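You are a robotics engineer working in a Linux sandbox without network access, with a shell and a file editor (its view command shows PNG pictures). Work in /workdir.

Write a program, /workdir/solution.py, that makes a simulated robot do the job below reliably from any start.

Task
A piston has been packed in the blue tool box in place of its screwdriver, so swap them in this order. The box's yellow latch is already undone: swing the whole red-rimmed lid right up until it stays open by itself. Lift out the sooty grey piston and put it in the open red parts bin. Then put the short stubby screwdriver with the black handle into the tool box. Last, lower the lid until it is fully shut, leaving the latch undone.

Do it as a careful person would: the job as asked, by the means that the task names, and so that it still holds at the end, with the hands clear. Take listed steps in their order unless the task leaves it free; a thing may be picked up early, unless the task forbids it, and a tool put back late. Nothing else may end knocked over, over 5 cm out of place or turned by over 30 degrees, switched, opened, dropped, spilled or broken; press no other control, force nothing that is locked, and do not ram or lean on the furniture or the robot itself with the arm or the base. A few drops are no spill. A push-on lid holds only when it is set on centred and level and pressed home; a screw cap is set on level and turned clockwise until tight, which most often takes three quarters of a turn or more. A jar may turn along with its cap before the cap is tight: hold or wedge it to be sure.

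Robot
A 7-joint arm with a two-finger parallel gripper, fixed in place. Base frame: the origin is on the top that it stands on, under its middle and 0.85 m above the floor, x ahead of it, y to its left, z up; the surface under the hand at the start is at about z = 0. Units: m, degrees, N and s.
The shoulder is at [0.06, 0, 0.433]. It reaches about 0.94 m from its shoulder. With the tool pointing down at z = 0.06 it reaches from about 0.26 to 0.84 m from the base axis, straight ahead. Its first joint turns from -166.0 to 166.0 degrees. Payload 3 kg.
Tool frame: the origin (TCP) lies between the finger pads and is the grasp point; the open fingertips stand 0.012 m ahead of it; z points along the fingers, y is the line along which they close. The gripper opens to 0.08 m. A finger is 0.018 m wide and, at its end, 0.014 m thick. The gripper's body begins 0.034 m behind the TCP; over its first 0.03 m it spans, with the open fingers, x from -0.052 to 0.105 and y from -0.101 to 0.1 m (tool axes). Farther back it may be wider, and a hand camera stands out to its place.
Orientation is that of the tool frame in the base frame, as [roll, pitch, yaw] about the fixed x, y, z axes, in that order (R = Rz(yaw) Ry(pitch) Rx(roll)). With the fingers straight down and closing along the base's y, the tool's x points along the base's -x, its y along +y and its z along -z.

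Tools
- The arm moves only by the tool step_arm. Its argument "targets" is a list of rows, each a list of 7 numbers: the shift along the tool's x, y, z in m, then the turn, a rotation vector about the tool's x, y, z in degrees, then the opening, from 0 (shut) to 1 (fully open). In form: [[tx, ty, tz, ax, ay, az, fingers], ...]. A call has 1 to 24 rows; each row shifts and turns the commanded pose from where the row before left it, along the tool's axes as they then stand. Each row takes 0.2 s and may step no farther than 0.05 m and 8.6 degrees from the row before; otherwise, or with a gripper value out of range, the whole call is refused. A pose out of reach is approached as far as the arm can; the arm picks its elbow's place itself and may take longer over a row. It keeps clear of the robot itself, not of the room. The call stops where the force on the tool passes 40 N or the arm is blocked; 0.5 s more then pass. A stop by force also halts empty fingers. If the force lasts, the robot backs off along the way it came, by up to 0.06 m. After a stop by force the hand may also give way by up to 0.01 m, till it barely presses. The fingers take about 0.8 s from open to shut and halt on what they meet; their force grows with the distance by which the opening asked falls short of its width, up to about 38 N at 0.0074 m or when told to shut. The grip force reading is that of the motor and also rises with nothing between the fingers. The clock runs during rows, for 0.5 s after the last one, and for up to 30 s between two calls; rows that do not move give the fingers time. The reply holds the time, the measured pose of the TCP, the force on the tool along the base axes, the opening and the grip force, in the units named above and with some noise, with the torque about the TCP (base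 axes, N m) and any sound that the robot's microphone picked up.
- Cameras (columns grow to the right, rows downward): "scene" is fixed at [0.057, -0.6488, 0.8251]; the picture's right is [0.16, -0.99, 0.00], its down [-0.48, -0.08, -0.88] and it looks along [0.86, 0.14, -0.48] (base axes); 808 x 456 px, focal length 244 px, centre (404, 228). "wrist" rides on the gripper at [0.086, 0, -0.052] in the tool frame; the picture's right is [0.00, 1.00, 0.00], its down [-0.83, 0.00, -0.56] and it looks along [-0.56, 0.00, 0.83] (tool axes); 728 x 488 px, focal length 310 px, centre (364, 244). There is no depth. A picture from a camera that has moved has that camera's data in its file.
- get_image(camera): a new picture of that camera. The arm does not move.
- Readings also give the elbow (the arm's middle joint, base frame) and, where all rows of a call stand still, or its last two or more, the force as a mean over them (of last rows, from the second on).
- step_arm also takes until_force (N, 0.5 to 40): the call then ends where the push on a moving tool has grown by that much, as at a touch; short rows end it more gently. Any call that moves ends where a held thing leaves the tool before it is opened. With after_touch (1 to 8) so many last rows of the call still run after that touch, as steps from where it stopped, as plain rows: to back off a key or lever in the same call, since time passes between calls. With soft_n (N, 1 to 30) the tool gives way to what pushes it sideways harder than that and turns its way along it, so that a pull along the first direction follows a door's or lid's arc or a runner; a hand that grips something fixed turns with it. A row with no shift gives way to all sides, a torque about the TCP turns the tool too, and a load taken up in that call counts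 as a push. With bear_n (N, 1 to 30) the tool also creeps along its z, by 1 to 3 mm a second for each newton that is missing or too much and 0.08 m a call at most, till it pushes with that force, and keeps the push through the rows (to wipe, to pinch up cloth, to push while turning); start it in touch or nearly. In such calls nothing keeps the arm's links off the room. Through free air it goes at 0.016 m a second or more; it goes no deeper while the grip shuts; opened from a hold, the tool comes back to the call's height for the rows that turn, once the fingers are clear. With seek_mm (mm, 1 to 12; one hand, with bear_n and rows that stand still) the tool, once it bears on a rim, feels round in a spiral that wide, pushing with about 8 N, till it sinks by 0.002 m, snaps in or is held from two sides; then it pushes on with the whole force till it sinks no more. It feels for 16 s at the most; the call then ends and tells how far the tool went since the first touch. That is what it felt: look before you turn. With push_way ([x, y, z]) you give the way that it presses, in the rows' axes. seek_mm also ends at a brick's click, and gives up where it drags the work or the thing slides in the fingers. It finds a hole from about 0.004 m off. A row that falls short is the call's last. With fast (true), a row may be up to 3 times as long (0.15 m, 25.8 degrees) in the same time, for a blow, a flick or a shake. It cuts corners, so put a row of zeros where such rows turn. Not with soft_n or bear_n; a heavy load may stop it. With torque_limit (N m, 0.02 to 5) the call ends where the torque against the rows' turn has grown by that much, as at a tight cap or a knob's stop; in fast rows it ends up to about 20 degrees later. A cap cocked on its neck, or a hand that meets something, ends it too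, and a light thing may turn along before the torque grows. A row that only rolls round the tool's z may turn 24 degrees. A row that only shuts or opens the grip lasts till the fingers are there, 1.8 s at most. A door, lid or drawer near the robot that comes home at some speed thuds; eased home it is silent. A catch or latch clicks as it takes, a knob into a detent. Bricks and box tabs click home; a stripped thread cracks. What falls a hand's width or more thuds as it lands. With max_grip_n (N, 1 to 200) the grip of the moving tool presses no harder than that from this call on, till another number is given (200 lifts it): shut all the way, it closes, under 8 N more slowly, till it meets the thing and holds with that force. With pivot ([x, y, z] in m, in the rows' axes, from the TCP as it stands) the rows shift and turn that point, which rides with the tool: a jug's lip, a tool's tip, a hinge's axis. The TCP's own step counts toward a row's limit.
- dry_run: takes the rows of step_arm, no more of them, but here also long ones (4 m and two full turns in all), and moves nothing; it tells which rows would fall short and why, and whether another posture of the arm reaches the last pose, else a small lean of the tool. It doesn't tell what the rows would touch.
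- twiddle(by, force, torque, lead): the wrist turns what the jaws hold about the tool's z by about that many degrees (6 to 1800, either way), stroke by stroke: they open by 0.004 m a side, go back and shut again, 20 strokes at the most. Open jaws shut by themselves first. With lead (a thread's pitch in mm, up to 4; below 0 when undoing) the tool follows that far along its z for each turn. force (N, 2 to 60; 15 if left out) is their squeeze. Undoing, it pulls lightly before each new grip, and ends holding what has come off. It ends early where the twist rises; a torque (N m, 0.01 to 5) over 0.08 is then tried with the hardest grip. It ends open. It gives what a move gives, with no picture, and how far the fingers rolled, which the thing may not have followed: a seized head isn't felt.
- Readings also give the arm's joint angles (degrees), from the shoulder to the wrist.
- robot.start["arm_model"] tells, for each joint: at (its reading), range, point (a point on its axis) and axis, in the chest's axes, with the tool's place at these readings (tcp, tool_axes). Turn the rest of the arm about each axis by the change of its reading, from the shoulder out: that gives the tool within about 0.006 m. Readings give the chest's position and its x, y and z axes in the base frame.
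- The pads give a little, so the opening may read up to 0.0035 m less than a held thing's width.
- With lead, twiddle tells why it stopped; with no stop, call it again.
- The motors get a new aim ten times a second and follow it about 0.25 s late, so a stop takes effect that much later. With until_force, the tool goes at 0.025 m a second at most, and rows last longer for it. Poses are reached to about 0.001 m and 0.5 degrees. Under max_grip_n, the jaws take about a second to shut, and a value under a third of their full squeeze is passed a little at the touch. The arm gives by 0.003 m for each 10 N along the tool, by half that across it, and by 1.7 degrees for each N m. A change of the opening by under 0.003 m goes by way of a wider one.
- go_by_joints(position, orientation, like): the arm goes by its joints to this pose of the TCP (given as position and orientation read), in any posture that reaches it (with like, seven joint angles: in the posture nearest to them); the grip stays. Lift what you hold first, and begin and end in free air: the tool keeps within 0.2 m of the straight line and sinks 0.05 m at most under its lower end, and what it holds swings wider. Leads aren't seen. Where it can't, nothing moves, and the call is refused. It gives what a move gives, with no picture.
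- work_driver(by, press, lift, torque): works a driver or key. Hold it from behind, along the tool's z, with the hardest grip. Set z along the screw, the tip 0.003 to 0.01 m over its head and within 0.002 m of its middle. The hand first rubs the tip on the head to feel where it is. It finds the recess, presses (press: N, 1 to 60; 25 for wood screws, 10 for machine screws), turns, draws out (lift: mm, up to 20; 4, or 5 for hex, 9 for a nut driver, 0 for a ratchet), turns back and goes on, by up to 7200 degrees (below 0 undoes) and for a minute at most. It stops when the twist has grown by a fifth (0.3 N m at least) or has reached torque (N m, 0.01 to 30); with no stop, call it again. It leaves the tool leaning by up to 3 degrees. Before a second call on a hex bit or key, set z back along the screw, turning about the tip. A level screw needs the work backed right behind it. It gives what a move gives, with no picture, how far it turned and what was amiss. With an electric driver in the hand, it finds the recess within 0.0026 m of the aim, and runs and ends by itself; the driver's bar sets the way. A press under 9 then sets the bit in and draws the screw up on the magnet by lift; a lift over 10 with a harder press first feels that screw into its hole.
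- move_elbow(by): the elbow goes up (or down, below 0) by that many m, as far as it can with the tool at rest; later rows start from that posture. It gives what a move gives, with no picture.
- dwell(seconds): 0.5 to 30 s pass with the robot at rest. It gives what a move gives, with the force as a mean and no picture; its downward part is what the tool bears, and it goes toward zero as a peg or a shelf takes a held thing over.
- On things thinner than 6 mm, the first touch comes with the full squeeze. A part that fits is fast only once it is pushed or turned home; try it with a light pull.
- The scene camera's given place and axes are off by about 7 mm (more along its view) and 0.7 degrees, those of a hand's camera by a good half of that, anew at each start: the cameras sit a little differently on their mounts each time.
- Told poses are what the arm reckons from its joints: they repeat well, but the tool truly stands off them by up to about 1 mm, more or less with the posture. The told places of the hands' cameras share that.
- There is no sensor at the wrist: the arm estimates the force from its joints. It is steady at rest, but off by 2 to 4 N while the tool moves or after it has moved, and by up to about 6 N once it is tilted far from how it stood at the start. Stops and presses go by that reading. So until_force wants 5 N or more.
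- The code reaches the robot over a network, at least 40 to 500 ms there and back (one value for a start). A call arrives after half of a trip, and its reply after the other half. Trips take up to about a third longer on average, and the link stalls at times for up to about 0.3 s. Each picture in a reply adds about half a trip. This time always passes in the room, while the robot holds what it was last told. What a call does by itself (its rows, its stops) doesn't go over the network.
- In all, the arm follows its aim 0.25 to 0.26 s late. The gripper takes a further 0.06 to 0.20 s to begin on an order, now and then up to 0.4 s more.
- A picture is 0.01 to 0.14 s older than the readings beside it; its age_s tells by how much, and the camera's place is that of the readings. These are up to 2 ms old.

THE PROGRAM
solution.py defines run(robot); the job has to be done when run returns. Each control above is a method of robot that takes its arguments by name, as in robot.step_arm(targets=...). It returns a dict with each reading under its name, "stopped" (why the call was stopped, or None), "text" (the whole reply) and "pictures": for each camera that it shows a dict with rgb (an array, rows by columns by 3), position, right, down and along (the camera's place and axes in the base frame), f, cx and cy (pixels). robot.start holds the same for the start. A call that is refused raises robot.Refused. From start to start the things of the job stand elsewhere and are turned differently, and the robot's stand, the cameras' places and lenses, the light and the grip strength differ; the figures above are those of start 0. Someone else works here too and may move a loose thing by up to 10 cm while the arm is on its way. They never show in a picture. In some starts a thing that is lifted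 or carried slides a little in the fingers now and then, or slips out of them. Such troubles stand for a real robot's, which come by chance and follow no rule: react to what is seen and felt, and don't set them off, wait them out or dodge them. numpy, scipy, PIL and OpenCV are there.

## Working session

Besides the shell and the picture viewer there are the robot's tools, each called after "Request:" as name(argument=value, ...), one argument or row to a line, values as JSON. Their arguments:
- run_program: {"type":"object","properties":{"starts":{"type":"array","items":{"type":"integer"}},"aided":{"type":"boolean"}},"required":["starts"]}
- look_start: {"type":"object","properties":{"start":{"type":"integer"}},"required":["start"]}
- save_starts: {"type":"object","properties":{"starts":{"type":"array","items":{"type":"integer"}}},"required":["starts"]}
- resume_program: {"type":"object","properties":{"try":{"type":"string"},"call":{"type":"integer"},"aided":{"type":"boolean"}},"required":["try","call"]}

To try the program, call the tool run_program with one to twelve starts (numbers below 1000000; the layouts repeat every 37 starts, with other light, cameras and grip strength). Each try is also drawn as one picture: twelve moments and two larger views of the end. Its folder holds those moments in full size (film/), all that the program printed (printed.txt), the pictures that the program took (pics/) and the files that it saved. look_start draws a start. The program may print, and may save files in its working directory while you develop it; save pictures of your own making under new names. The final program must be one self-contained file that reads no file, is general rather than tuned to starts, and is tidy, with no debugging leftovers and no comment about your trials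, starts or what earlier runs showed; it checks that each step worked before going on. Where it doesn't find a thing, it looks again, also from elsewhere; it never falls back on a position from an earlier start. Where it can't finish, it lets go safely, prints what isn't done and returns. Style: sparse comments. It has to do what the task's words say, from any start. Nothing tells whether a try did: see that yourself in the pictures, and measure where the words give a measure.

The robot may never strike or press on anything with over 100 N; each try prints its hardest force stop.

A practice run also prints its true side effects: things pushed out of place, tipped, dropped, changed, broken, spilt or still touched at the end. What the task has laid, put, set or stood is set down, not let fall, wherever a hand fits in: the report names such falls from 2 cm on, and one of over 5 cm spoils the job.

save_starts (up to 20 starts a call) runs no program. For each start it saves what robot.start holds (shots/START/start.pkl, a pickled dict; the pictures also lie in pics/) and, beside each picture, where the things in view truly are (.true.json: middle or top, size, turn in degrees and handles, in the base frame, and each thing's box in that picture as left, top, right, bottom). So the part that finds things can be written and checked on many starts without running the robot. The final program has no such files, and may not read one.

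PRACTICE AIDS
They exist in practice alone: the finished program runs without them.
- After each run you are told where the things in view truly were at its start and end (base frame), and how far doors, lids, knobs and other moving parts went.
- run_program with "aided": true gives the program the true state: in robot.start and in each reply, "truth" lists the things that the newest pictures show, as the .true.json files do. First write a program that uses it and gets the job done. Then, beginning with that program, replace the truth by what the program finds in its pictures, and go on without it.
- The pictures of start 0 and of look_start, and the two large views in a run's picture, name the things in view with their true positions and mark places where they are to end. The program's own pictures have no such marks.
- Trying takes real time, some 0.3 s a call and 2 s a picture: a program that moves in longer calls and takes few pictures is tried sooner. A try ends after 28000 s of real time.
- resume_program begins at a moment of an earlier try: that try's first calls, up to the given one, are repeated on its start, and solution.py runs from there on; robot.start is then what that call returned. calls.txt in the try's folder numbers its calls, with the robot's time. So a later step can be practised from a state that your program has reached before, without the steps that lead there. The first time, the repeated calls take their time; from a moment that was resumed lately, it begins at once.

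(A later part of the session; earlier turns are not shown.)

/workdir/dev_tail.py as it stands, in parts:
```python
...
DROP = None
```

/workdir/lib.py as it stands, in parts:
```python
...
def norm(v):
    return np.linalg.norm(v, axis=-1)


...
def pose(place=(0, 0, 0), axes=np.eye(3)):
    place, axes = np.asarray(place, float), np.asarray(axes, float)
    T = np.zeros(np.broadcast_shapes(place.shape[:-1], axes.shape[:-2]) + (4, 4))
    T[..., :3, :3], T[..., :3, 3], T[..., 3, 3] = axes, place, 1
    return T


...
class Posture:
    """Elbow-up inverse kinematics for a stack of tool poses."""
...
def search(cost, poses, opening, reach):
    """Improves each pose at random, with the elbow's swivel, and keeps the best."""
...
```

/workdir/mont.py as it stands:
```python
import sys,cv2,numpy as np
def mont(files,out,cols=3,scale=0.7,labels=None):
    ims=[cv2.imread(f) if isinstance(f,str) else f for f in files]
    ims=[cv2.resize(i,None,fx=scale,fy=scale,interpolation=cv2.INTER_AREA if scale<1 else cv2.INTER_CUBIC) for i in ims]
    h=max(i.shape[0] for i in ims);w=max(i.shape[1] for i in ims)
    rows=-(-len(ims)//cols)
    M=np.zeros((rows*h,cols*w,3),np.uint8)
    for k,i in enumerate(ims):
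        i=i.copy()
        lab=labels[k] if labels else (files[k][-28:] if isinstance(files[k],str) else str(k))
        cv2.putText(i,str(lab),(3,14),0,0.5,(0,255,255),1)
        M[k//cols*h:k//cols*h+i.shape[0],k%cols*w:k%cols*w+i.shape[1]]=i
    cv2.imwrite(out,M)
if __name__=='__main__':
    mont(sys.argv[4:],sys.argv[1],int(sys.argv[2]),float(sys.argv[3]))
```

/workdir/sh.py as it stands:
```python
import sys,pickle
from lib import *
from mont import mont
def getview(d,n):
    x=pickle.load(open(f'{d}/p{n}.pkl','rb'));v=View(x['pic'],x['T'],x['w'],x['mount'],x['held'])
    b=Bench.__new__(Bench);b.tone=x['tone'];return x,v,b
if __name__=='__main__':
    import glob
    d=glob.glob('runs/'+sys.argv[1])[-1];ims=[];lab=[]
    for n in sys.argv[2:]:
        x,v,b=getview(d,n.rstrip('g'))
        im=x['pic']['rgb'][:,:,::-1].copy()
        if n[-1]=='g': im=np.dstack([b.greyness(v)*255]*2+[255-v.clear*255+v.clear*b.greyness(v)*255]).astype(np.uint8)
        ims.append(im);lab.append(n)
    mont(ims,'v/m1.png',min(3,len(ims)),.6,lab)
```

Request:
run_program(
  starts=[1110,1112,1115,1118,1122,1126,1130,1134,1139,1145],
  aided=true,
)

```text
start 1110: the program ran to its end; ended at 538 s after 212 calls; force stops 0; side effects: none; picture: runs/061_start1110/film.png
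truly, at the start (base frame, m): tool box lid middle [0.45, 0.004, 0.096], turned to -0.0 degrees (shut 0.0, open 100.0); parts bin top [0.749, 0.263, 0.004], turned -87.0 degrees; stubby screwdriver middle [0.865, 0.122, 0.017], turned 158.0 degrees; clear organiser cover middle [0.451, 0.004, 0.118], turned to -0.0 degrees (shut 0.0, open 85.0); left red clip middle [0.474, -0.066, 0.104], turned to -0.0 degrees (shut 0.0, open 80.0); right red clip middle [0.524, -0.066, 0.104], turned to -0.0 degrees (shut 0.0, open 80.0); yellow latch middle [0.429, -0.093, 0.102], turned to 79.8 degrees (shut 0.0, open 80.0); measuring jug middle [0.37, 0.3, 0.073], turned 20.0 degrees; open grease tin middle [0.49, 0.16, 0.018], turned 0.0 degrees; blue tool box middle [0.45, 0.0, 0.044], turned 0.0 degrees; new air filter middle [0.35, 0.15, 0.027], turned 4.0 degrees; lid middle [0.49, 0.51, 0.216], turned 10.0 degrees
truly, at the end (base frame, m): tool box lid middle [0.447, 0.002, 0.096], turned to -0.0 degrees (shut 0.0, open 100.0); sooty piston middle [0.701, 0.306, 0.024], turned -176.0 degrees; clear organiser cover middle [0.448, 0.002, 0.118], turned to -0.0 degrees (shut 0.0, open 85.0); left red clip middle [0.47, -0.068, 0.104], turned to 0.0 degrees (shut 0.0, open 80.0); yellow latch middle [0.424, -0.094, 0.102], turned to 79.5 degrees (shut 0.0, open 80.0); right red clip middle [0.52, -0.069, 0.104], turned to -0.0 degrees (shut 0.0, open 80.0); blue tool box middle [0.447, -0.001, 0.044], turned -1.0 degrees; new air filter middle [0.35, 0.15, 0.027], turned 4.0 degrees; open grease tin middle [0.49, 0.16, 0.018], turned 0.0 degrees; measuring jug middle [0.37, 0.3, 0.073], turned 20.0 degrees; new spark plug middle [0.18, 0.16, 0.044], turned 0.0 degrees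; spark plug stand middle [0.18, 0.16, 0.011], turned 0.0 degrees
truly, parts that move: tool box lid turns from 0 (shut) to 100 (open) degrees: -0 at the start, -0 to 100 on the way, -0 at the end; clear organiser cover turns from 0 (shut) to 85 (open) degrees: -0 at the start, -0 to 0.4 on the way, -0 at the end; left red clip turns from 0 (shut) to 80 (open) degrees: -0 at the start, -0 to -0 on the way, 0 at the end; right red clip turns from 0 (shut) to 80 (open) degrees: -0 at the start, -0 to -0 on the way, -0 at the end; yellow latch turns from 0 (shut) to 80 (open) degrees: 79.8 at the start, 77.1 to 80 on the way, 79.5 at the end; kitchen scale tare button slides from 0 (shut) to 2 (open) mm: -0 at the start, -0 to -0 on the way, -0 at the end; degreaser bottle trigger turns from 0 (shut) to 20 (open) degrees: -0 at the start, -0 to -0 on the way, -0 at the end

start 1112: the program ran to its end; ended at 865 s after 300 calls; force stops 0; side effects: none; picture: runs/061_start1112/film.png
truly, at the start (base frame, m): tool box lid middle [0.6, 0.004, 0.096], turned to -0.0 degrees (shut 0.0, open 100.0); stubby screwdriver middle [0.798, 0.079, 0.017], turned 139.0 degrees; degreaser bottle trigger middle [0.291, 0.29, 0.18], turned to -0.0 degrees (shut 0.0, open 20.0); degreaser bottle middle [0.32, 0.3, 0.112], turned 20.0 degrees; bottom right small-parts cabinet drawer middle [0.246, 0.545, 0.449], slid to 0.0 (shut 0.0, open 0.125); measuring jug middle [0.52, 0.3, 0.073], turned 20.0 degrees; third right small-parts cabinet drawer middle [0.246, 0.545, 0.522], slid to 0.0 (shut 0.0, open 0.125); second right small-parts cabinet drawer middle [0.246, 0.545, 0.595], slid to 0.0 (shut 0.0, open 0.125); new spark plug middle [0.33, 0.16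, 0.044], turned 0.0 degrees; lid middle [0.64, 0.51, 0.216], turned 10.0 degrees; new air filter middle [0.5, 0.15, 0.027], turned 4.0 degrees; bottom third small-parts cabinet drawer middle [0.149, 0.545, 0.449], slid to 0.0 (shut 0.0, open 0.125); clear organiser cover middle [0.601, 0.004, 0.118], turned to -0.0 degrees (shut 0.0, open 85.0); spark plug stand middle [0.33, 0.16, 0.011], turned 0.0 degrees; third third small-parts cabinet drawer middle [0.149, 0.545, 0.522], slid to 0.0 (shut 0.0, open 0.125); kitchen scale tare button middle [0.455, 0.404, 0.019], slid to -0.0 (shut 0.0, open 0.002)
truly, at the end (base frame, m): tool box lid middle [0.601, 0.008, 0.096], turned to -0.0 degrees (shut 0.0, open 100.0); sooty piston middle [0.737, 0.226, 0.024], turned -174.0 degrees; parts bin top [0.77, 0.27, 0.004], turned 0.0 degrees; clear organiser cover middle [0.603, 0.008, 0.118], turned to -0.0 degrees (shut 0.0, open 85.0); left red clip middle [0.626, -0.061, 0.104], turned to 0.0 degrees (shut 0.0, open 80.0); yellow latch middle [0.581, -0.089, 0.102], turned to 79.7 degrees (shut 0.0, open 80.0); right red clip middle [0.676, -0.061, 0.104], turned to 0.0 degrees (shut 0.0, open 80.0); blue tool box middle [0.601, 0.004, 0.044], turned 0.0 degrees; open grease tin middle [0.64, 0.16, 0.018], turned 0.0 degrees; new air filter middle [0.5, 0.15, 0.027], turned 4.0 degrees; measuring jug middle [0.52, 0.3, 0.073], turned 20.0 degrees; new spark plug middle [0.33, 0.16, 0.044], turned 0.0 degrees; parts bin middle [0.77, 0.27, 0.063], turned 0.0 degrees; spark plug stand middle [0.33, 0.16, 0.011], turned 0.0 degrees
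truly, parts that move: tool box lid turns from 0 (shut) to 100 (open) degrees: -0 at the start, -0 to 100 on the way, -0 at the end; degreaser bottle trigger turns from 0 (shut) to 20 (open) degrees: -0 at the start, -0 to -0 on the way, -0 at the end; bottom right small-parts cabinet drawer slides from 0 (shut) to 125 (open) mm: 0 at the start, 0 to 0 on the way, 0 at the end; third right small-parts cabinet drawer slides from 0 (shut) to 125 (open) mm: 0 at the start, 0 to 0 on the way, 0 at the end; second right small-parts cabinet drawer slides from 0 (shut) to 125 (open) mm: 0 at the start, 0 to 0 on the way, 0 at the end; bottom third small-parts cabinet drawer slides from 0 (shut) to 125 (open) mm: 0 at the start, 0 to 0 on the way, 0 at the end; clear organiser cover turns from 0 (shut) to 85 (open) degrees: -0 at the start, -0 to 0.4 on the way, -0 at the end; third third small-parts cabinet drawer slides from 0 (shut) to 125 (open) mm: 0 at the start, 0 to 0 on the way, 0 at the end

start 1115: the program ran to its end; ended at 363 s after 155 calls; force stops 0; side effects: none; picture: runs/061_start1115/film.png
truly, at the start (base frame, m): tool box lid middle [0.45, 0.004, 0.096], turned to -0.0 degrees (shut 0.0, open 100.0); parts bin top [0.753, 0.176, 0.004], turned -93.0 degrees; stubby screwdriver middle [0.884, 0.018, 0.017], turned 45.0 degrees; clear organiser cover middle [0.451, 0.004, 0.118], turned to -0.0 degrees (shut 0.0, open 85.0); left red clip middle [0.474, -0.066, 0.104], turned to -0.0 degrees (shut 0.0, open 80.0); yellow latch middle [0.429, -0.093, 0.102], turned to 79.8 degrees (shut 0.0, open 80.0); right red clip middle [0.524, -0.066, 0.104], turned to -0.0 degrees (shut 0.0, open 80.0); blue tool box middle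 [0.45, 0.0, 0.044], turned 0.0 degrees
truly, at the end (base frame, m): tool box lid middle [0.452, 0.003, 0.096], turned to -0.0 degrees (shut 0.0, open 100.0); clear organiser cover middle [0.453, 0.003, 0.118], turned to -0.0 degrees (shut 0.0, open 85.0); left red clip middle [0.475, -0.066, 0.104], turned to -0.0 degrees (shut 0.0, open 80.0); yellow latch middle [0.43, -0.093, 0.102], turned to 79.4 degrees (shut 0.0, open 80.0); right red clip middle [0.525, -0.067, 0.104], turned to -0.0 degrees (shut 0.0, open 80.0); blue tool box middle [0.452, 0.0, 0.044], turned -1.0 degrees; open grease tin middle [0.49, 0.16, 0.018], turned 0.0 degrees; new air filter middle [0.35, 0.15, 0.027], turned 4.0 degrees; measuring jug middle [0.37, 0.3, 0.073], turned 20.0 degrees; new spark plug middle [0.18, 0.16, 0.044], turned 0.0 degrees; spark plug stand middle [0.18, 0.16, 0.011], turned 0.0 degrees; parts bin middle [0.753, 0.176, 0.063], turned -93.0 degrees
truly, parts that move: tool box lid turns from 0 (shut) to 100 (open) degrees: -0 at the start, -0 to 100 on the way, -0 at the end; clear organiser cover turns from 0 (shut) to 85 (open) degrees: -0 at the start, -0 to 0.4 on the way, -0 at the end; left red clip turns from 0 (shut) to 80 (open) degrees: -0 at the start, -0 to -0 on the way, -0 at the end; yellow latch turns from 0 (shut) to 80 (open) degrees: 79.8 at the start, 78.5 to 80 on the way, 79.4 at the end; right red clip turns from 0 (shut) to 80 (open) degrees: -0 at the start, -0 to -0 on the way, -0 at the end; degreaser bottle trigger turns from 0 (shut) to 20 (open) degrees: -0 at the start, -0 to -0 on the way, -0 at the end; kitchen scale tare button slides from 0 (shut) to 2 (open) mm: -0 at the start, -0 to -0 on the way, -0 at the end

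start 1118: the program ran to its end; ended at 659 s after 226 calls; force stops 0; side effects: none; picture: runs/061_start1118/film.png
truly, at the start (base frame, m): tool box lid middle [0.55, 0.004, 0.096], turned to -0.0 degrees (shut 0.0, open 100.0); stubby screwdriver middle [0.727, -0.08, 0.017], turned 131.0 degrees; degreaser bottle trigger middle [0.241, 0.29, 0.18], turned to -0.0 degrees (shut 0.0, open 20.0); measuring jug middle [0.47, 0.3, 0.073], turned 20.0 degrees; degreaser bottle middle [0.27, 0.3, 0.112], turned 20.0 degrees; lid middle [0.59, 0.51, 0.216], turned 10.0 degrees; new air filter middle [0.45, 0.15, 0.027], turned 4.0 degrees; clear organiser cover middle [0.551, 0.004, 0.118], turned to -0.0 degrees (shut 0.0, open 85.0); new spark plug middle [0.28, 0.16, 0.044], turned 0.0 degrees; kitchen scale tare button middle [0.405, 0.404, 0.019], slid to -0.0 (shut 0.0, open 0.002); spark plug stand middle [0.28, 0.16, 0.011], turned 0.0 degrees; open grease tin middle [0.59, 0.16, 0.018], turned 0.0 degrees; motor oil bottle middle [0.59, 0.51, 0.112], turned 10.0 degrees; left red clip middle [0.574, -0.066, 0.104], turned to -0.0 degrees (shut 0.0, open 80.0); blue tool box middle [0.55, 0.0, 0.044], turned 0.0 degrees; yellow latch middle [0.529, -0.093, 0.102], turned to 79.8 degrees (shut 0.0, open 80.0)
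truly, at the end (base frame, m): tool box lid middle [0.54, 0.002, 0.096], turned to -0.0 degrees (shut 0.0, open 100.0); clear organiser cover middle [0.542, 0.002, 0.118], turned to -0.0 degrees (shut 0.0, open 85.0); left red clip middle [0.562, -0.068, 0.104], turned to -0.0 degrees (shut 0.0, open 80.0); yellow latch middle [0.516, -0.094, 0.102], turned to 79.1 degrees (shut 0.0, open 80.0); right red clip middle [0.612, -0.07, 0.104], turned to -0.0 degrees (shut 0.0, open 80.0); blue tool box middle [0.54, -0.002, 0.044], turned -2.0 degrees; new air filter middle [0.45, 0.15, 0.027], turned 4.0 degrees; open grease tin middle [0.59, 0.16, 0.018], turned 0.0 degrees; measuring jug middle [0.47, 0.3, 0.073], turned 20.0 degrees; new spark plug middle [0.28, 0.16, 0.044], turned 0.0 degrees; spark plug stand middle [0.28, 0.16, 0.011], turned 0.0 degrees; degreaser bottle trigger middle [0.241, 0.29, 0.18], turned to -0.0 degrees (shut 0.0, open 20.0)
truly, parts that move: tool box lid turns from 0 (shut) to 100 (open) degrees: -0 at the start, -0 to 100 on the way, -0 at the end; degreaser bottle trigger turns from 0 (shut) to 20 (open) degrees: -0 at the start, -0 to -0 on the way, -0 at the end; clear organiser cover turns from 0 (shut) to 85 (open) degrees: -0 at the start, -0 to 0.4 on the way, -0 at the end; kitchen scale tare button slides from 0 (shut) to 2 (open) mm: -0 at the start, -0 to -0 on the way, -0 at the end; left red clip turns from 0 (shut) to 80 (open) degrees: -0 at the start, -0 to -0 on the way, -0 at the end; yellow latch turns from 0 (shut) to 80 (open) degrees: 79.8 at the start, 78 to 80 on the way, 79.1 at the end; right red clip turns from 0 (shut) to 80 (open) degrees: -0 at the start, -0 to -0 on the way, -0 at the end

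start 1122: the program ran to its end; ended at 352 s after 146 calls; force stops 0; side effects: none; picture: runs/061_start1122/film.png
truly, at the start (base frame, m): tool box lid middle [0.55, 0.004, 0.096], turned to -0.0 degrees (shut 0.0, open 100.0); stubby screwdriver middle [0.891, -0.061, 0.017], turned 141.0 degrees; degreaser bottle trigger middle [0.241, 0.29, 0.18], turned to -0.0 degrees (shut 0.0, open 20.0); lid middle [0.59, 0.51, 0.216], turned 10.0 degrees; measuring jug middle [0.47, 0.3, 0.073], turned 20.0 degrees; bottom right small-parts cabinet drawer middle [0.196, 0.545, 0.449], slid to 0.0 (shut 0.0, open 0.125); degreaser bottle middle [0.27, 0.3, 0.112], turned 20.0 degrees; third right small-parts cabinet drawer middle [0.196, 0.545, 0.522], slid to 0.0 (shut 0.0, open 0.125); second right small-parts cabinet drawer middle [0.196, 0.545, 0.595], slid to 0.0 (shut 0.0, open 0.125); kitchen scale tare button middle [0.405, 0.404, 0.019], slid to -0.0 (shut 0.0, open 0.002); new air filter middle [0.45, 0.15, 0.027], turned 4.0 degrees; bottom third small-parts cabinet drawer middle [0.099, 0.545, 0.449], slid to 0.0 (shut 0.0, open 0.125); new spark plug middle [0.28, 0.16, 0.044], turned 0.0 degrees; motor oil bottle middle [0.59, 0.51, 0.112], turned 10.0 degrees; third third small-parts cabinet drawer middle [0.099, 0.545, 0.522], slid to 0.0 (shut 0.0, open 0.125); ultrasonic bath plug middle [0.25, 0.618, 0.16], turned 0.0 degrees
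truly, at the end (base frame, m): tool box lid middle [0.558, 0.094, 0.156], turned to 100.0 degrees (shut 0.0, open 100.0); sooty piston middle [0.593, 0.001, 0.028], turned -31.0 degrees; stubby screwdriver middle [0.891, -0.061, 0.017], turned 141.0 degrees; blue tool box top [0.557, 0.007, 0.004], turned 0.0 degrees; yellow latch middle [0.537, 0.118, 0.25], turned to 80.0 degrees (shut 0.0, open 80.0); left red clip middle [0.582, 0.115, 0.222], turned to -0.0 degrees (shut 0.0, open 80.0); right red clip middle [0.632, 0.114, 0.222], turned to -0.0 degrees (shut 0.0, open 80.0); clear organiser cover middle [0.559, 0.116, 0.152], turned to 0.4 degrees (shut 0.0, open 85.0); blue tool box middle [0.557, 0.003, 0.044], turned 0.0 degrees; open grease tin middle [0.59, 0.16, 0.018], turned 0.0 degrees; new air filter middle [0.45, 0.15, 0.027], turned 4.0 degrees; parts bin middle [0.847, 0.137, 0.063], turned 93.0 degrees; measuring jug middle [0.47, 0.3, 0.073], turned 20.0 degrees; new spark plug middle [0.28, 0.16, 0.044], turned 0.0 degrees
truly, parts that move: tool box lid turns from 0 (shut) to 100 (open) degrees: -0 at the start, -0 to 100 on the way, 100 at the end; degreaser bottle trigger turns from 0 (shut) to 20 (open) degrees: -0 at the start, -0 to -0 on the way, -0 at the end; bottom right small-parts cabinet drawer slides from 0 (shut) to 125 (open) mm: 0 at the start, 0 to 0 on the way, 0 at the end; third right small-parts cabinet drawer slides from 0 (shut) to 125 (open) mm: 0 at the start, 0 to 0 on the way, 0 at the end; second right small-parts cabinet drawer slides from 0 (shut) to 125 (open) mm: 0 at the start, 0 to 0 on the way, 0 at the end; kitchen scale tare button slides from 0 (shut) to 2 (open) mm: -0 at the start, -0 to -0 on the way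, -0 at the end; bottom third small-parts cabinet drawer slides from 0 (shut) to 125 (open) mm: 0 at the start, 0 to 0 on the way, 0 at the end; third third small-parts cabinet drawer slides from 0 (shut) to 125 (open) mm: 0 at the start, 0 to 0 on the way, 0 at the end
Stopped because the lid would not stay where it was put. Not done: put the piston into the parts bin; put the screwdriver into the tool box; shut the lid.

start 1126: the program ran to its end; ended at 280 s after 101 calls; force stops 0; side effects: box stubby screwdriver was dropped, not set down; stubby screwdriver was let fall 9 cm into its place; picture: runs/061_start1126/film.png
truly, at the start (base frame, m): tool box lid middle [0.55, 0.004, 0.096], turned to -0.0 degrees (shut 0.0, open 100.0); stubby screwdriver middle [0.854, 0.089, 0.017], turned -96.0 degrees; clear organiser cover middle [0.551, 0.004, 0.118], turned to -0.0 degrees (shut 0.0, open 85.0); yellow latch middle [0.529, -0.093, 0.102], turned to 79.8 degrees (shut 0.0, open 80.0); left red clip middle [0.574, -0.066, 0.104], turned to -0.0 degrees (shut 0.0, open 80.0); right red clip middle [0.624, -0.066, 0.104], turned to -0.0 degrees (shut 0.0, open 80.0); blue tool box middle [0.55, 0.0, 0.044], turned 0.0 degrees; new air filter middle [0.45, 0.15, 0.027], turned 4.0 degrees; open grease tin middle [0.59, 0.16, 0.018], turned 0.0 degrees
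truly, at the end (base frame, m): tool box lid middle [0.55, 0.004, 0.096], turned to -0.0 degrees (shut 0.0, open 100.0); parts bin top [0.72, 0.27, 0.004], turned 0.0 degrees; stubby screwdriver middle [1.02, -0.029, 0.017], turned 109.0 degrees; right red clip middle [0.624, -0.066, 0.104], turned to -0.0 degrees (shut 0.0, open 80.0); left red clip middle [0.574, -0.066, 0.104], turned to -0.0 degrees (shut 0.0, open 80.0); clear organiser cover middle [0.551, 0.004, 0.118], turned to -0.0 degrees (shut 0.0, open 85.0); yellow latch middle [0.529, -0.093, 0.102], turned to 79.8 degrees (shut 0.0, open 80.0); blue tool box middle [0.55, 0.0, 0.044], turned 0.0 degrees; open grease tin middle [0.59, 0.16, 0.018], turned 0.0 degrees; new air filter middle [0.45, 0.15, 0.027], turned 4.0 degrees; parts bin middle [0.72, 0.27, 0.063], turned 0.0 degrees
truly, parts that move: tool box lid turns from 0 (shut) to 100 (open) degrees: -0 at the start, -0 to -0 on the way, -0 at the end; clear organiser cover turns from 0 (shut) to 85 (open) degrees: -0 at the start, -0 to -0 on the way, -0 at the end; yellow latch turns from 0 (shut) to 80 (open) degrees: 79.8 at the start, 79.8 to 79.8 on the way, 79.8 at the end; left red clip turns from 0 (shut) to 80 (open) degrees: -0 at the start, -0 to -0 on the way, -0 at the end; right red clip turns from 0 (shut) to 80 (open) degrees: -0 at the start, -0 to -0 on the way, -0 at the end; degreaser bottle trigger turns from 0 (shut) to 20 (open) degrees: -0 at the start, -0 to -0 on the way, -0 at the end; kitchen scale tare button slides from 0 (shut) to 2 (open) mm: -0 at the start, -0 to -0 on the way, -0 at the end; ultrasonic bath power button slides from 0 (shut) to 2 (open) mm: -0 at the start, -0 to -0 on the way, -0 at the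 end
Stopped because the screwdriver was not found. Not done: open the lid; put the piston into the parts bin; put the screwdriver into the tool box; shut the lid.

start 1130: the program ran to its end; ended at 461 s after 180 calls; force stops 0; side effects: none; picture: runs/061_start1130/film.png
truly, at the start (base frame, m): tool box lid middle [0.55, 0.004, 0.096], turned to -0.0 degrees (shut 0.0, open 100.0); stubby screwdriver middle [0.806, -0.081, 0.017], turned 101.0 degrees; clear organiser cover middle [0.551, 0.004, 0.118], turned to -0.0 degrees (shut 0.0, open 85.0); degreaser bottle trigger middle [0.241, 0.29, 0.18], turned to -0.0 degrees (shut 0.0, open 20.0); left red clip middle [0.574, -0.066, 0.104], turned to -0.0 degrees (shut 0.0, open 80.0); measuring jug middle [0.47, 0.3, 0.073], turned 20.0 degrees; yellow latch middle [0.529, -0.093, 0.102], turned to 79.8 degrees (shut 0.0, open 80.0); new air filter middle [0.45, 0.15, 0.027], turned 4.0 degrees; right red clip middle [0.624, -0.066, 0.104], turned to -0.0 degrees (shut 0.0, open 80.0); blue tool box middle [0.55, 0.0, 0.044], turned 0.0 degrees; open grease tin middle [0.59, 0.16, 0.018], turned 0.0 degrees; degreaser bottle middle [0.27, 0.3, 0.112], turned 20.0 degrees; new spark plug middle [0.28, 0.16, 0.044], turned 0.0 degrees; lid middle [0.59, 0.51, 0.216], turned 10.0 degrees; spark plug stand middle [0.28, 0.16, 0.011], turned 0.0 degrees
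truly, at the end (base frame, m): tool box lid middle [0.552, 0.0, 0.096], turned to -0.0 degrees (shut 0.0, open 100.0); sooty piston middle [0.681, 0.251, 0.024], turned -90.0 degrees; parts bin top [0.72, 0.27, 0.004], turned 0.0 degrees; clear organiser cover middle [0.553, 0.0, 0.118], turned to -0.0 degrees (shut 0.0, open 85.0); left red clip middle [0.576, -0.069, 0.104], turned to 0.0 degrees (shut 0.0, open 80.0); yellow latch middle [0.53, -0.096, 0.101], turned to 77.5 degrees (shut 0.0, open 80.0); right red clip middle [0.626, -0.07, 0.104], turned to 0.0 degrees (shut 0.0, open 80.0); blue tool box middle [0.552, -0.003, 0.044], turned -1.0 degrees; open grease tin middle [0.59, 0.16, 0.018], turned 0.0 degrees; new air filter middle [0.45, 0.15, 0.027], turned 4.0 degrees; measuring jug middle [0.47, 0.3, 0.073], turned 20.0 degrees; new spark plug middle [0.28, 0.16, 0.044], turned 0.0 degrees; parts bin middle [0.72, 0.27, 0.063], turned 0.0 degrees; spark plug stand middle [0.28, 0.16, 0.011], turned 0.0 degrees
truly, parts that move: tool box lid turns from 0 (shut) to 100 (open) degrees: -0 at the start, -0 to 100 on the way, -0 at the end; clear organiser cover turns from 0 (shut) to 85 (open) degrees: -0 at the start, -0 to 0.4 on the way, -0 at the end; degreaser bottle trigger turns from 0 (shut) to 20 (open) degrees: -0 at the start, -0 to -0 on the way, -0 at the end; left red clip turns from 0 (shut) to 80 (open) degrees: -0 at the start, -0 to -0 on the way, 0 at the end; yellow latch turns from 0 (shut) to 80 (open) degrees: 79.8 at the start, 76.5 to 79.8 on the way, 77.5 at the end; right red clip turns from 0 (shut) to 80 (open) degrees: -0 at the start, -0 to -0 on the way, 0 at the end; kitchen scale tare button slides from 0 (shut) to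 2 (open) mm: -0 at the start, -0 to -0 on the way, -0 at the end

start 1134: the program ran to its end; ended at 762 s after 272 calls; force stops 0; side effects: none; picture: runs/061_start1134/film.png
truly, at the start (base frame, m): tool box lid middle [0.6, 0.004, 0.096], turned to -0.0 degrees (shut 0.0, open 100.0); stubby screwdriver middle [0.788, -0.068, 0.017], turned 175.0 degrees; clear organiser cover middle [0.601, 0.004, 0.118], turned to -0.0 degrees (shut 0.0, open 85.0); yellow latch middle [0.579, -0.093, 0.102], turned to 79.8 degrees (shut 0.0, open 80.0); left red clip middle [0.624, -0.066, 0.104], turned to -0.0 degrees (shut 0.0, open 80.0); right red clip middle [0.674, -0.066, 0.104], turned to -0.0 degrees (shut 0.0, open 80.0); blue tool box middle [0.6, 0.0, 0.044], turned 0.0 degrees; new air filter middle [0.5, 0.15, 0.027], turned 4.0 degrees; degreaser bottle trigger middle [0.291, 0.29, 0.18], turned to -0.0 degrees (shut 0.0, open 20.0); new spark plug middle [0.33, 0.16, 0.044], turned 0.0 degrees; open grease tin middle [0.64, 0.16, 0.018], turned 0.0 degrees; measuring jug middle [0.52, 0.3, 0.073], turned 20.0 degrees; spark plug stand middle [0.33, 0.16, 0.011], turned 0.0 degrees; degreaser bottle middle [0.32, 0.3, 0.112], turned 20.0 degrees
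truly, at the end (base frame, m): tool box lid middle [0.596, -0.003, 0.096], turned to -0.0 degrees (shut 0.0, open 100.0); sooty piston middle [0.836, 0.15, 0.028], turned -111.0 degrees; clear organiser cover middle [0.597, -0.004, 0.118], turned to -0.0 degrees (shut 0.0, open 85.0); left red clip middle [0.617, -0.074, 0.104], turned to -0.0 degrees (shut 0.0, open 80.0); yellow latch middle [0.571, -0.099, 0.102], turned to 79.1 degrees (shut 0.0, open 80.0); right red clip middle [0.667, -0.076, 0.104], turned to -0.0 degrees (shut 0.0, open 80.0); blue tool box middle [0.596, -0.007, 0.044], turned -3.0 degrees; new air filter middle [0.5, 0.15, 0.027], turned 4.0 degrees; open grease tin middle [0.64, 0.16, 0.018], turned 0.0 degrees; measuring jug middle [0.52, 0.3, 0.073], turned 20.0 degrees; new spark plug middle [0.33, 0.16, 0.044], turned 0.0 degrees; spark plug stand middle [0.33, 0.16, 0.011], turned 0.0 degrees; parts bin middle [0.906, 0.144, 0.063], turned 87.0 degrees
truly, parts that move: tool box lid turns from 0 (shut) to 100 (open) degrees: -0 at the start, -0 to 100 on the way, -0 at the end; clear organiser cover turns from 0 (shut) to 85 (open) degrees: -0 at the start, -0 to 0.4 on the way, -0 at the end; yellow latch turns from 0 (shut) to 80 (open) degrees: 79.8 at the start, 78.1 to 80 on the way, 79.1 at the end; left red clip turns from 0 (shut) to 80 (open) degrees: -0 at the start, -0 to -0 on the way, -0 at the end; right red clip turns from 0 (shut) to 80 (open) degrees: -0 at the start, -0 to -0 on the way, -0 at the end; degreaser bottle trigger turns from 0 (shut) to 20 (open) degrees: -0 at the start, -0 to -0 on the way, -0 at the end; kitchen scale tare button slides from 0 (shut) to 2 (open) mm: -0 at the start, -0 to -0 on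 the way, -0 at the end

start 1139: the program ran to its end; ended at 945 s after 345 calls; force stops 0; side effects: funnel was pushed out of place; picture: runs/061_start1139/film.png
truly, at the start (base frame, m): tool box lid middle [0.55, 0.004, 0.096], turned to -0.0 degrees (shut 0.0, open 100.0); stubby screwdriver middle [0.693, 0.166, 0.017], turned -173.0 degrees; clear organiser cover middle [0.551, 0.004, 0.118], turned to -0.0 degrees (shut 0.0, open 85.0); yellow latch middle [0.529, -0.093, 0.102], turned to 79.8 degrees (shut 0.0, open 80.0); left red clip middle [0.574, -0.066, 0.104], turned to -0.0 degrees (shut 0.0, open 80.0); right red clip middle [0.624, -0.066, 0.104], turned to -0.0 degrees (shut 0.0, open 80.0); blue tool box middle [0.55, 0.0, 0.044], turned 0.0 degrees
truly, at the end (base frame, m): tool box lid middle [0.555, 0.09, 0.156], turned to 100.0 degrees (shut 0.0, open 100.0); stubby screwdriver middle [0.699, 0.455, 0.017], turned 111.0 degrees; blue tool box top [0.554, 0.002, 0.004], turned -1.0 degrees; right red clip middle [0.629, 0.11, 0.222], turned to -0.0 degrees (shut 0.0, open 80.0); left red clip middle [0.579, 0.11, 0.222], turned to -0.0 degrees (shut 0.0, open 80.0); yellow latch middle [0.534, 0.113, 0.25], turned to 78.5 degrees (shut 0.0, open 80.0); clear organiser cover middle [0.556, 0.112, 0.152], turned to 0.4 degrees (shut 0.0, open 85.0); blue tool box middle [0.554, -0.001, 0.044], turned -1.0 degrees; parts bin middle [0.853, 0.185, 0.063], turned -5.0 degrees; open grease tin middle [0.59, 0.16, 0.018], turned 0.0 degrees
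truly, parts that move: tool box lid turns from 0 (shut) to 100 (open) degrees: -0 at the start, -0 to 100 on the way, 100 at the end; clear organiser cover turns from 0 (shut) to 85 (open) degrees: -0 at the start, -0 to 0.4 on the way, 0.4 at the end; yellow latch turns from 0 (shut) to 80 (open) degrees: 79.8 at the start, 78.3 to 79.8 on the way, 78.5 at the end; left red clip turns from 0 (shut) to 80 (open) degrees: -0 at the start, -0 to -0 on the way, -0 at the end; right red clip turns from 0 (shut) to 80 (open) degrees: -0 at the start, -0 to -0 on the way, -0 at the end; degreaser bottle trigger turns from 0 (shut) to 20 (open) degrees: -0 at the start, -0 to -0 on the way, -0 at the end; kitchen scale tare button slides from 0 (shut) to 2 (open) mm: -0 at the start, -0 to -0 on the way, -0 at the end
Stopped because the screwdriver was not found. Not done: put the screwdriver into the tool box; shut the lid.

start 1145: the program ran to its end; ended at 1429 s after 423 calls; force stops 0; side effects: piston was dropped, not set down; sooty piston was let fall 11 cm into its place; picture: runs/061_start1145/film.png
truly, at the start (base frame, m): tool box lid middle [0.55, 0.004, 0.096], turned to -0.0 degrees (shut 0.0, open 100.0); stubby screwdriver middle [0.769, 0.023, 0.017], turned 1.0 degrees; degreaser bottle trigger middle [0.241, 0.29, 0.18], turned to -0.0 degrees (shut 0.0, open 20.0); clear organiser cover middle [0.551, 0.004, 0.118], turned to -0.0 degrees (shut 0.0, open 85.0); degreaser bottle middle [0.27, 0.3, 0.112], turned 20.0 degrees; new spark plug middle [0.28, 0.16, 0.044], turned 0.0 degrees; measuring jug middle [0.47, 0.3, 0.073], turned 20.0 degrees; new air filter middle [0.45, 0.15, 0.027], turned 4.0 degrees;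 yellow latch middle [0.529, -0.093, 0.102], turned to 79.8 degrees (shut 0.0, open 80.0); left red clip middle [0.574, -0.066, 0.104], turned to -0.0 degrees (shut 0.0, open 80.0); spark plug stand middle [0.28, 0.16, 0.011], turned 0.0 degrees
truly, at the end (base frame, m): tool box lid middle [0.549, 0.005, 0.096], turned to -0.0 degrees (shut 0.0, open 100.0); sooty piston middle [0.694, 0.095, 0.02], turned -5.0 degrees; stubby screwdriver middle [0.769, 0.016, 0.016], turned 0.0 degrees; clear organiser cover middle [0.55, 0.004, 0.118], turned to -0.0 degrees (shut 0.0, open 85.0); measuring jug middle [0.468, 0.307, 0.073], turned 21.0 degrees; new air filter middle [0.45, 0.15, 0.027], turned 4.0 degrees; open grease tin middle [0.593, 0.15, 0.018], turned -6.0 degrees; degreaser bottle trigger middle [0.241, 0.29, 0.18], turned to -0.0 degrees (shut 0.0, open 20.0); left red clip middle [0.573, -0.065, 0.104], turned to 0.0 degrees (shut 0.0, open 80.0); blue tool box middle [0.549, 0.001, 0.044], turned 0.0 degrees; degreaser bottle middle [0.27, 0.3, 0.112], turned 20.0 degrees; yellow latch middle [0.528, -0.092, 0.102], turned to 79.6 degrees (shut 0.0, open 80.0); right red clip middle [0.623, -0.065, 0.104], turned to 0.0 degrees (shut 0.0, open 80.0); new spark plug middle [0.28, 0.16, 0.044], turned 0.0 degrees; spark plug stand middle [0.28, 0.16, 0.011], turned 0.0 degrees; parts bin middle [0.771, 0.233, 0.063], turned 178.0 degrees
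truly, parts that move: tool box lid turns from 0 (shut) to 100 (open) degrees: -0 at the start, -0 to 100 on the way, -0 at the end; degreaser bottle trigger turns from 0 (shut) to 20 (open) degrees: -0 at the start, -0 to -0 on the way, -0 at the end; clear organiser cover turns from 0 (shut) to 85 (open) degrees: -0 at the start, -0 to 0.4 on the way, -0 at the end; yellow latch turns from 0 (shut) to 80 (open) degrees: 79.8 at the start, 79.6 to 80 on the way, 79.6 at the end; left red clip turns from 0 (shut) to 80 (open) degrees: -0 at the start, -0 to -0 on the way, 0 at the end; right red clip turns from 0 (shut) to 80 (open) degrees: -0 at the start, -0 to -0 on the way, 0 at the end; kitchen scale tare button slides from 0 (shut) to 2 (open) mm: -0 at the start, -0 to -0 on the way, -0 at the end; ultrasonic bath power button slides from 0 (shut) to 2 (open) mm: -0 at the start, -0 to -0 on the way, -0 at the end
Stopped because the piston could not be brought to its place. Not done: put the piston into the parts bin; put the screwdriver into the tool box; shut the lid.
```

```bash
cd /workdir; cat > ev.py <<'E'
import sys,glob,re
for d in sorted(sum([glob.glob('runs/'+a) for a in sys.argv[1:]],[])):
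    out=[];p={};lid=None;price=None
    for line in open(d+'/log.txt'):
        l=line.split()
        if len(l)<2: continue
        k=l[1]
        if k=='search': price=l[2:4]
        if k=='truth':
            v=[round(x,2) for x in eval(re.search(r'\[.*\]',line).group())]
            o=p.get(l[3],[9,9,9])
            if v[2]<.06 and abs(o[0]-v[0])+abs(o[1]-v[1])>.015: out.append('%s(%.2f,%.2f,%s%s)'%(l[3][0].upper(),v[0],v[1],l[-2][:-2],'L' if l[3][0]=='p' and 45<float(l[-1])<135 else ''));p[l[3]]=v
        if k=='box' and l[6]!=lid: lid=l[6];out.append('lid%d'%float(lid))
        if k=='pick': out.append('a')
        if k=='RAKE': out.append('%s:RAKE%.0f(%d,%d)'%(l[0],float(l[2]),float(l[3])*100,float(l[4])*100))
        if k=='gripped': out.append('%s:grip%.0f'%(l[0],float(l[2])*1000))
        if k=='DROP': out.append('DROP(%.2f,%.2f,%.2f)'%tuple(map(float,l[3:6])))
        if k=='ASIDE': out.append('aside')
        if k=='put': out.append('put')
        if k=='SETBACK': out.append(l[0]+':'+{'a':'slip','the':l[3]}[l[2]]+'!')
    print(d[5:],' '.join(out))
E
python ev.py '061*'
```

```text
061_start1110 S(0.89,0.11,158) lid0 P(0.45,-0.01,-1) lid100 a 112:hand! P(0.50,0.00,-10) a 156:grip41 DROP(0.65,-0.03,0.12) 172:slip! P(0.87,0.06,-70L) a 282:grip39 put P(0.70,0.31,-176L) a 362:RAKE4(-6,-4) S(0.86,0.09,114) a 402:grip34 DROP(0.57,-0.01,0.14) 425:slip! S(0.61,-0.06,-89) a 464:grip37 put S(0.44,-0.02,74) lid0
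061_start1112 S(0.82,0.06,139) a 63:grip35 aside DROP(0.83,0.04,0.09) 80:slip! S(0.91,0.02,-58) lid0 P(0.60,-0.00,0.00) lid100 a 171:grip40 DROP(0.71,-0.06,0.15) 189:slip! P(0.67,-0.03,87L) a 283:RAKE15(-8,2) P(0.62,-0.02,88L) a a 350:grip51 385:slip! P(0.74,0.08,-175L) a 511:RAKE14(2,-9) P(0.75,0.05,-173L) a 610:grip51 put 636:slip! P(0.74,0.23,-174L) a 702:RAKE8(-9,-7) S(0.89,-0.01,-28) a 756:RAKE2(-7,-5) S(0.88,-0.04,29) a 794:grip36 put S(0.59,-0.02,91) lid0
061_start1115 S(0.87,0.00,45) lid0 P(0.45,-0.01,0.00) lid100 a 98:grip40 DROP(0.80,-0.03,0.08) 120:slip! P(0.78,-0.02,7L) a 158:grip39 put P(0.71,0.13,175L) a 226:grip35 DROP(0.66,-0.01,0.12) 245:slip! S(0.68,0.02,93) a 278:grip35 put S(0.45,-0.02,92) lid0
061_start1118 S(0.74,-0.10,131) lid0 P(0.55,-0.01,0.00) lid100 a 102:grip39 106:slip! a 149:grip38 DROP(0.63,-0.04,0.16) 174:slip! P(0.61,-0.03,0.00) a 226:grip41 248:slip! P(0.61,-0.01,-81L) a 308:RAKE5(-6,0) P(0.55,-0.01,-89L) a 372:grip0 372:fingers! P(0.55,0.04,-93L) a 438:grip47 put P(0.82,0.18,-165L) a 520:grip35 DROP(0.72,-0.02,0.12) 538:slip! S(0.90,-0.05,57) a 579:grip36 put S(0.52,-0.01,112) lid0
061_start1122 S(0.91,-0.08,141) lid0 P(0.55,-0.00,0.00) lid100 a 116:grip0 116:fingers! P(0.62,0.01,-1) a 172:grip0 172:fingers! a 234:RAKE3(2,0) P(0.64,0.01,-31) a 296:RAKE19(-9,-1) 312:arm! 318:arm! 323:arm! 328:arm!
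061_start1126 S(0.86,0.12,-96) a a a a 121:grip36 aside DROP(0.83,0.05,0.11) 150:slip! S(1.03,-0.05,109) lid0
061_start1130 S(0.81,-0.11,101) lid0 P(0.55,-0.01,0.00) lid100 a 89:grip0 89:fingers! P(0.62,0.00,-5) a 143:RAKE11(-7,0) P(0.54,0.00,-5) a 194:grip40 DROP(0.77,0.02,0.15) 214:slip! P(0.73,-0.01,-93L) a 273:grip39 put P(0.68,0.25,-90L) a 349:grip35 DROP(0.82,-0.06,0.07) 363:slip! S(0.83,-0.04,91) a 394:grip35 put S(0.55,-0.02,86) lid0
061_start1134 S(0.81,-0.07,175) lid0 P(0.60,-0.01,-1) lid100 a 102:hand! P(0.66,-0.00,3) a 152:grip39 DROP(0.67,0.01,0.22) 179:slip! a 243:grip0 243:fingers! P(0.68,-0.00,-16) a 306:RAKE3(1,-2) P(0.69,-0.02,-16) a 371:RAKE19(-9,2) a 489:RAKE21(-9,2) P(0.63,-0.01,-18) a 543:grip39 put P(0.84,0.15,-111) a 623:grip34 DROP(0.71,-0.02,0.15) 639:slip! S(0.82,-0.05,-59) a 685:grip35 put S(0.60,-0.03,84) lid0
061_start1139 S(0.72,0.17,-173) lid0 P(0.55,-0.01,-1) lid100 a 114:grip0 114:fingers! P(0.48,-0.02,-1) a 163:grip0 163:fingers! a 225:RAKE9(7,1) P(0.56,-0.01,14) a 283:grip39 DROP(0.62,-0.04,0.16) 302:slip! P(0.60,-0.03,9) a 347:grip39 351:slip! a 396:grip39 401:slip! a 445:grip40 470:slip! P(0.58,0.04,-82L) a 538:grip50 566:arm! 573:slip! P(0.82,0.03,-98L) a 634:grip34 put P(0.82,0.18,-76) a 723:grip36 aside DROP(0.74,0.28,0.11) 748:slip! S(0.75,0.34,140) a 799:grip35 aside 823:slip! S(0.71,0.43,111)
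061_start1145 S(0.74,0.02,1) lid0 P(0.55,-0.01,0.00) lid100 a 119:grip0 119:fingers! P(0.62,-0.03,-1) a 174:RAKE9(-7,1) P(0.54,-0.01,-1) a 218:grip40 DROP(0.73,0.03,0.15) 238:slip! P(0.69,0.10,-7L) lid0 a 463:RAKE13(9,-9) a 590:RAKE9(-7,9) a 651:RAKE5(9,-9) a 718:hand! a a 832:hand! a a 889:hand! a 928:hand! a 965:hand! a 1010:hand! a a a a 1183:hand! a a a 1357:hand! a a
```

```bash
cd /workdir && awk '/^23[0-9] RAKE/{f=1} f' runs/061_start1122/log.txt | grep -vE "truth|chest|wrist_t|grip_|clock|^elbow|allow a|  grey" | cut -c1-190 | head -42
```

```text
234 RAKE 2.8 0.0200 -0.0000
241   way 2.8 0.3040
244 elbow 0.0000 8.1
246 elbow 0.0000 -0.0063
250 look 19 0.6259 0.0688 0.3039 89.7
250   search 9.3 0.0000 0.0000 0.8599 0.1268 0.0690 93.2 14.0 -7.8
250   search 9.8 0.0000 0.0000 0.8589 0.1400 0.0688 -87.2 9.0 -7.6
250   search 15.6 1.1 0.0000 0.8089 0.1364 0.0931 -43.9 0.0795 0.1090
250   search 12.8 1.9 -22.0 0.6415 0.0048 0.0554 -0.4504 24.1 -0.1266
250   search 17.0 1.6 0.0000 0.6418 -0.0074 0.0526 -0.7289 26.2 -0.1439
250   search 19.1 0.0000 44.6 0.6902 0.0030 0.0768 85.3 18.3 -21.4
250   way 2.6 0.3040
282 elbow 44.6 19.9
284 elbow 44.6 25.3
285 elbow 44.6 31.7
286 elbow 44.6 44.4
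286 look 20 0.6837 -0.0029 0.2131 85.5
286 pick piston -0.0002 -0.0000 0.0000 0.0000 0.6421 0.0074 0.0275 15.3
position: [0.688, 0.0007, 0.0828]
orientation: [-159.7, 19.6, -90.9]
wrist_force: [-2.0, 1.5, 1.3]
joint angles: [-51.4, 65.7, 42.2, 109.0, -70.0, 11.5, -50.4]
stopped in row 9: the force on the tool changed by as much as was asked; the commanded pose now lies on the row's line, as far along as the tool got 0.0001 -0.0005 -0.0067
296 lowered -0.0020 -0.0023 0.0060 -2.0 1.5 1.3
296 RAKE 19.1 -0.0900 -0.0100
position: [0.6869, 0.0008, 0.0827]
orientation: [-159.7, 19.6, -91.0]
wrist_force: [-2.3, 2.2, 1.0]
joint angles: [-51.4, 65.5, 42.0, 109.2, -70.0, 11.3, -50.3]
stopped in row 4: the force on the tool changed by as much as was asked; the commanded pose now lies on the row's line, as far along as the tool got -0.0059 -0.0091 -0.0120
304   way 19.5 0.3040
305 elbow 0.0000 40.4
307 elbow 0.0000 5.2
308 elbow 0.0000 7.6
310 elbow 0.0000 13.8
310 ELBOWFLIP
310 ELBOWFLIP
position: [0.6406, 0.0186, 0.1773]
orientation: [-166.1, 7.2, -93.5]
wrist_force: [0.0, 2.2, 0.1]
joint angles: [-0.3, 44.1, -2.8, 89.9, -164.0, -32.8, 79.8]
out of reach, approached as far as the arm can: row 3 (row 3: joint 5, 6 at its end (1 is at the shoulder); short by 0.013 m and 3.0 degrees)
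```

```bash
cd /workdir && cat > t.py <<'E'
from lib import *
np.set_printoptions(suppress=True,precision=0,linewidth=150)
R=Rotation.from_euler('xyz',[-159.7,19.6,-91],degrees=True).as_matrix()
for p in ((0.687,0,0.083),(0.66,0,0.083),(0.64,0,0.083),(0.6,0,0.083),(0.64,0,0.123),(0.64,0,0.18)):
    print(p)
    for s in (44,20,0):
        P=Posture(pose(p,R),s);print('  ',s,P.joints[0],'%.1f'%P.ease[0],end='')
    print()
E
python t.py; awk '$2>294 && $2<313' runs/061_start1122/calls.txt | tr '\n' ';'; python sh.py 061_start1122 14 17 18 19 20
```

```text
(0.687, 0, 0.083)
   44 [-53.  68.  44. 106. -84.  13. -38.] 0.9   20 [ -19.   54.   24.   93.  112.   -5. -203.] -2.1   0 [   2.   46.    0.  107.   83.   18. -162.] 1.6
(0.66, 0, 0.083)
   44 [-56.  67.  44. 108. -99.  12. -25.] 0.6   20 [-21.  55.  24.  92. 140. -12. 127.] -3.4   0 [   2.   44.    0.  111.   90.   17. -170.] 1.5
(0.64, 0, 0.083)
   44 [ -57.   67.   45.  109. -108.   10.  -16.] 0.4   20 [-23.  54.  24.  95. 150. -13. 115.] -3.5   0 [   2.   42.    0.  115.   94.   17. -174.] 1.5
(0.6, 0, 0.083)
   44 [ -61.   65.   45.  114. -122.    8.   -4.] 0.1   20 [-28.  50.  26. 103. 159. -11. 103.] -3.1   0 [   2.   39.    0.  121.  102.   17. -183.] 1.5
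(0.64, 0, 0.123)
   44 [-61.  61.  48. 117. -90.  14. -32.] 1.0   20 [-25.  47.  27. 100. 139. -12. 129.] -3.4   0 [   2.   36.   -0.  119.   87.   17. -167.] 1.5
(0.64, 0, 0.18)
   44 [-67.  55.  56. 125. -73.  17. -45.] 1.5   20 [ -33.   34.   37.  123.   71.    2. -161.] -1.0   0 [   2.   27.   -0.  125.   74.   18. -154.] 1.7
101 295.6 s step_arm;102 296.9 s step_arm;103 298.0 s step_arm;104 301.2 s step_arm;105 303.6 s step_arm;106 304.7 s go_by_joints;107 307.4 s go_by_joints;108 308.3 s go_by_joints;109 309.5 s go_by_joints;110 310.8 s step_arm;111 312.2 s step_arm;
```

```bash
cd /workdir && cat > t.py <<'E'
import glob,numpy as np,re
R=[]
for f in sorted(glob.glob('runs/0[2-6]*/log.txt')):
    L=[l.split() for l in open(f)];S=[];th=None
    for i,l in enumerate(L):
        if len(l)<2: continue
        if l[1]=='search': S.append(l)
        if l[1]=='pick': th=l[2];pl=np.array(l[7:10],float)
        if l[1]=='gripped' and th=='piston':
            v=np.array(l[2:9],float)
            nxt=[np.array(m[7:10],float) for m in L[i:] if m[1:3]==['pick','piston']][:1]
            if v[3]>.014 or v[0]<.02: R.append((round(v[3]*1000),'%s z%d x%d ax(%.1f %.1f %.1f) w%d %s'%(f[5:8]+'/'+f[14:-8],v[3]*1000,v[1]*1000,*np.abs(v[4:7]),v[0]*1000,'moved%d'%(1000*np.linalg.norm(nxt[0]-pl)) if v[0]<.02 and nxt else '')))
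print(' | '.join(r[1] for r in sorted(R) if r[0]>14))
E
python t.py
```

```text
022/88 z14 x2 ax(0.0 1.0 0.0) w51  | 046/1083 z14 x-3 ax(0.2 0.0 1.0) w47  | 026/148 z16 x2 ax(0.2 0.0 1.0) w42  | 038/206 z15 x-2 ax(0.1 0.0 1.0) w44  | 048/1066 z16 x2 ax(0.1 0.0 1.0) w43  | 061/1118 z15 x-14 ax(0.0 1.0 0.0) w46  | 061/1139 z16 x-10 ax(0.0 1.0 0.0) w49  | 021/32 z18 x-3 ax(0.1 0.0 1.0) w41  | 025/140 z18 x0 ax(0.1 0.0 1.0) w42  | 036/210 z18 x1 ax(0.2 0.0 1.0) w43  | 050/260 z19 x1 ax(0.1 0.0 1.0) w41  | 061/1110 z20 x3 ax(0.2 0.0 1.0) w40  | 040/217 z20 x0 ax(0.2 0.0 1.0) w41  | 060/255 z21 x0 ax(0.0 1.0 0.0) w48  | 026/160 z28 x0 ax(0.0 0.0 1.0) w0 moved69 | 026/160 z28 x4 ax(0.2 0.0 1.0) w40  | 036/193 z28 x0 ax(0.0 0.0 1.0) w38  | 036/202 z28 x0 ax(0.0 0.0 1.0) w39  | 058/255 z28 x0 ax(0.0 1.0 0.0) w0 moved20 | 061/1118 z28 x-1 ax(0.0 0.0 1.0) w38  | 061/1118 z28 x0 ax(0.0 0.0 1.0) w39  | 061/1122 z28 x0 ax(0.0 0.0 1.0) w0 moved67 | 061/1134 z27 x0 ax(0.0 0.0 1.0) w39  | 061/1139 z28 x0 ax(0.0 0.0 1.0) w0 moved70 | 061/1139 z28 x0 ax(0.0 0.0 1.0) w39  | 061/1139 z28 x0 ax(0.0 0.0 1.0) w39  | 061/1139 z28 x0 ax(0.0 0.0 1.0) w39  | 061/1139 z28 x0 ax(0.0 0.0 1.0) w39  | 025/123 z28 x0 ax(0.0 0.0 1.0) w39  | 025/135 z28 x0 ax(0.0 0.0 1.0) w38  | 040/211 z28 x0 ax(0.0 0.0 1.0) w38  | 061/1118 z28 x-3 ax(0.1 0.0 1.0) w40  | 061/1134 z30 x0 ax(0.0 0.0 1.0) w39  | 061/1134 z35 x0 ax(0.0 0.0 1.0) w0 moved22 | 061/1122 z39 x5 ax(0.1 0.0 1.0) w0 moved8 | 061/1139 z41 x0 ax(0.0 0.0 1.0) w0 moved3
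```

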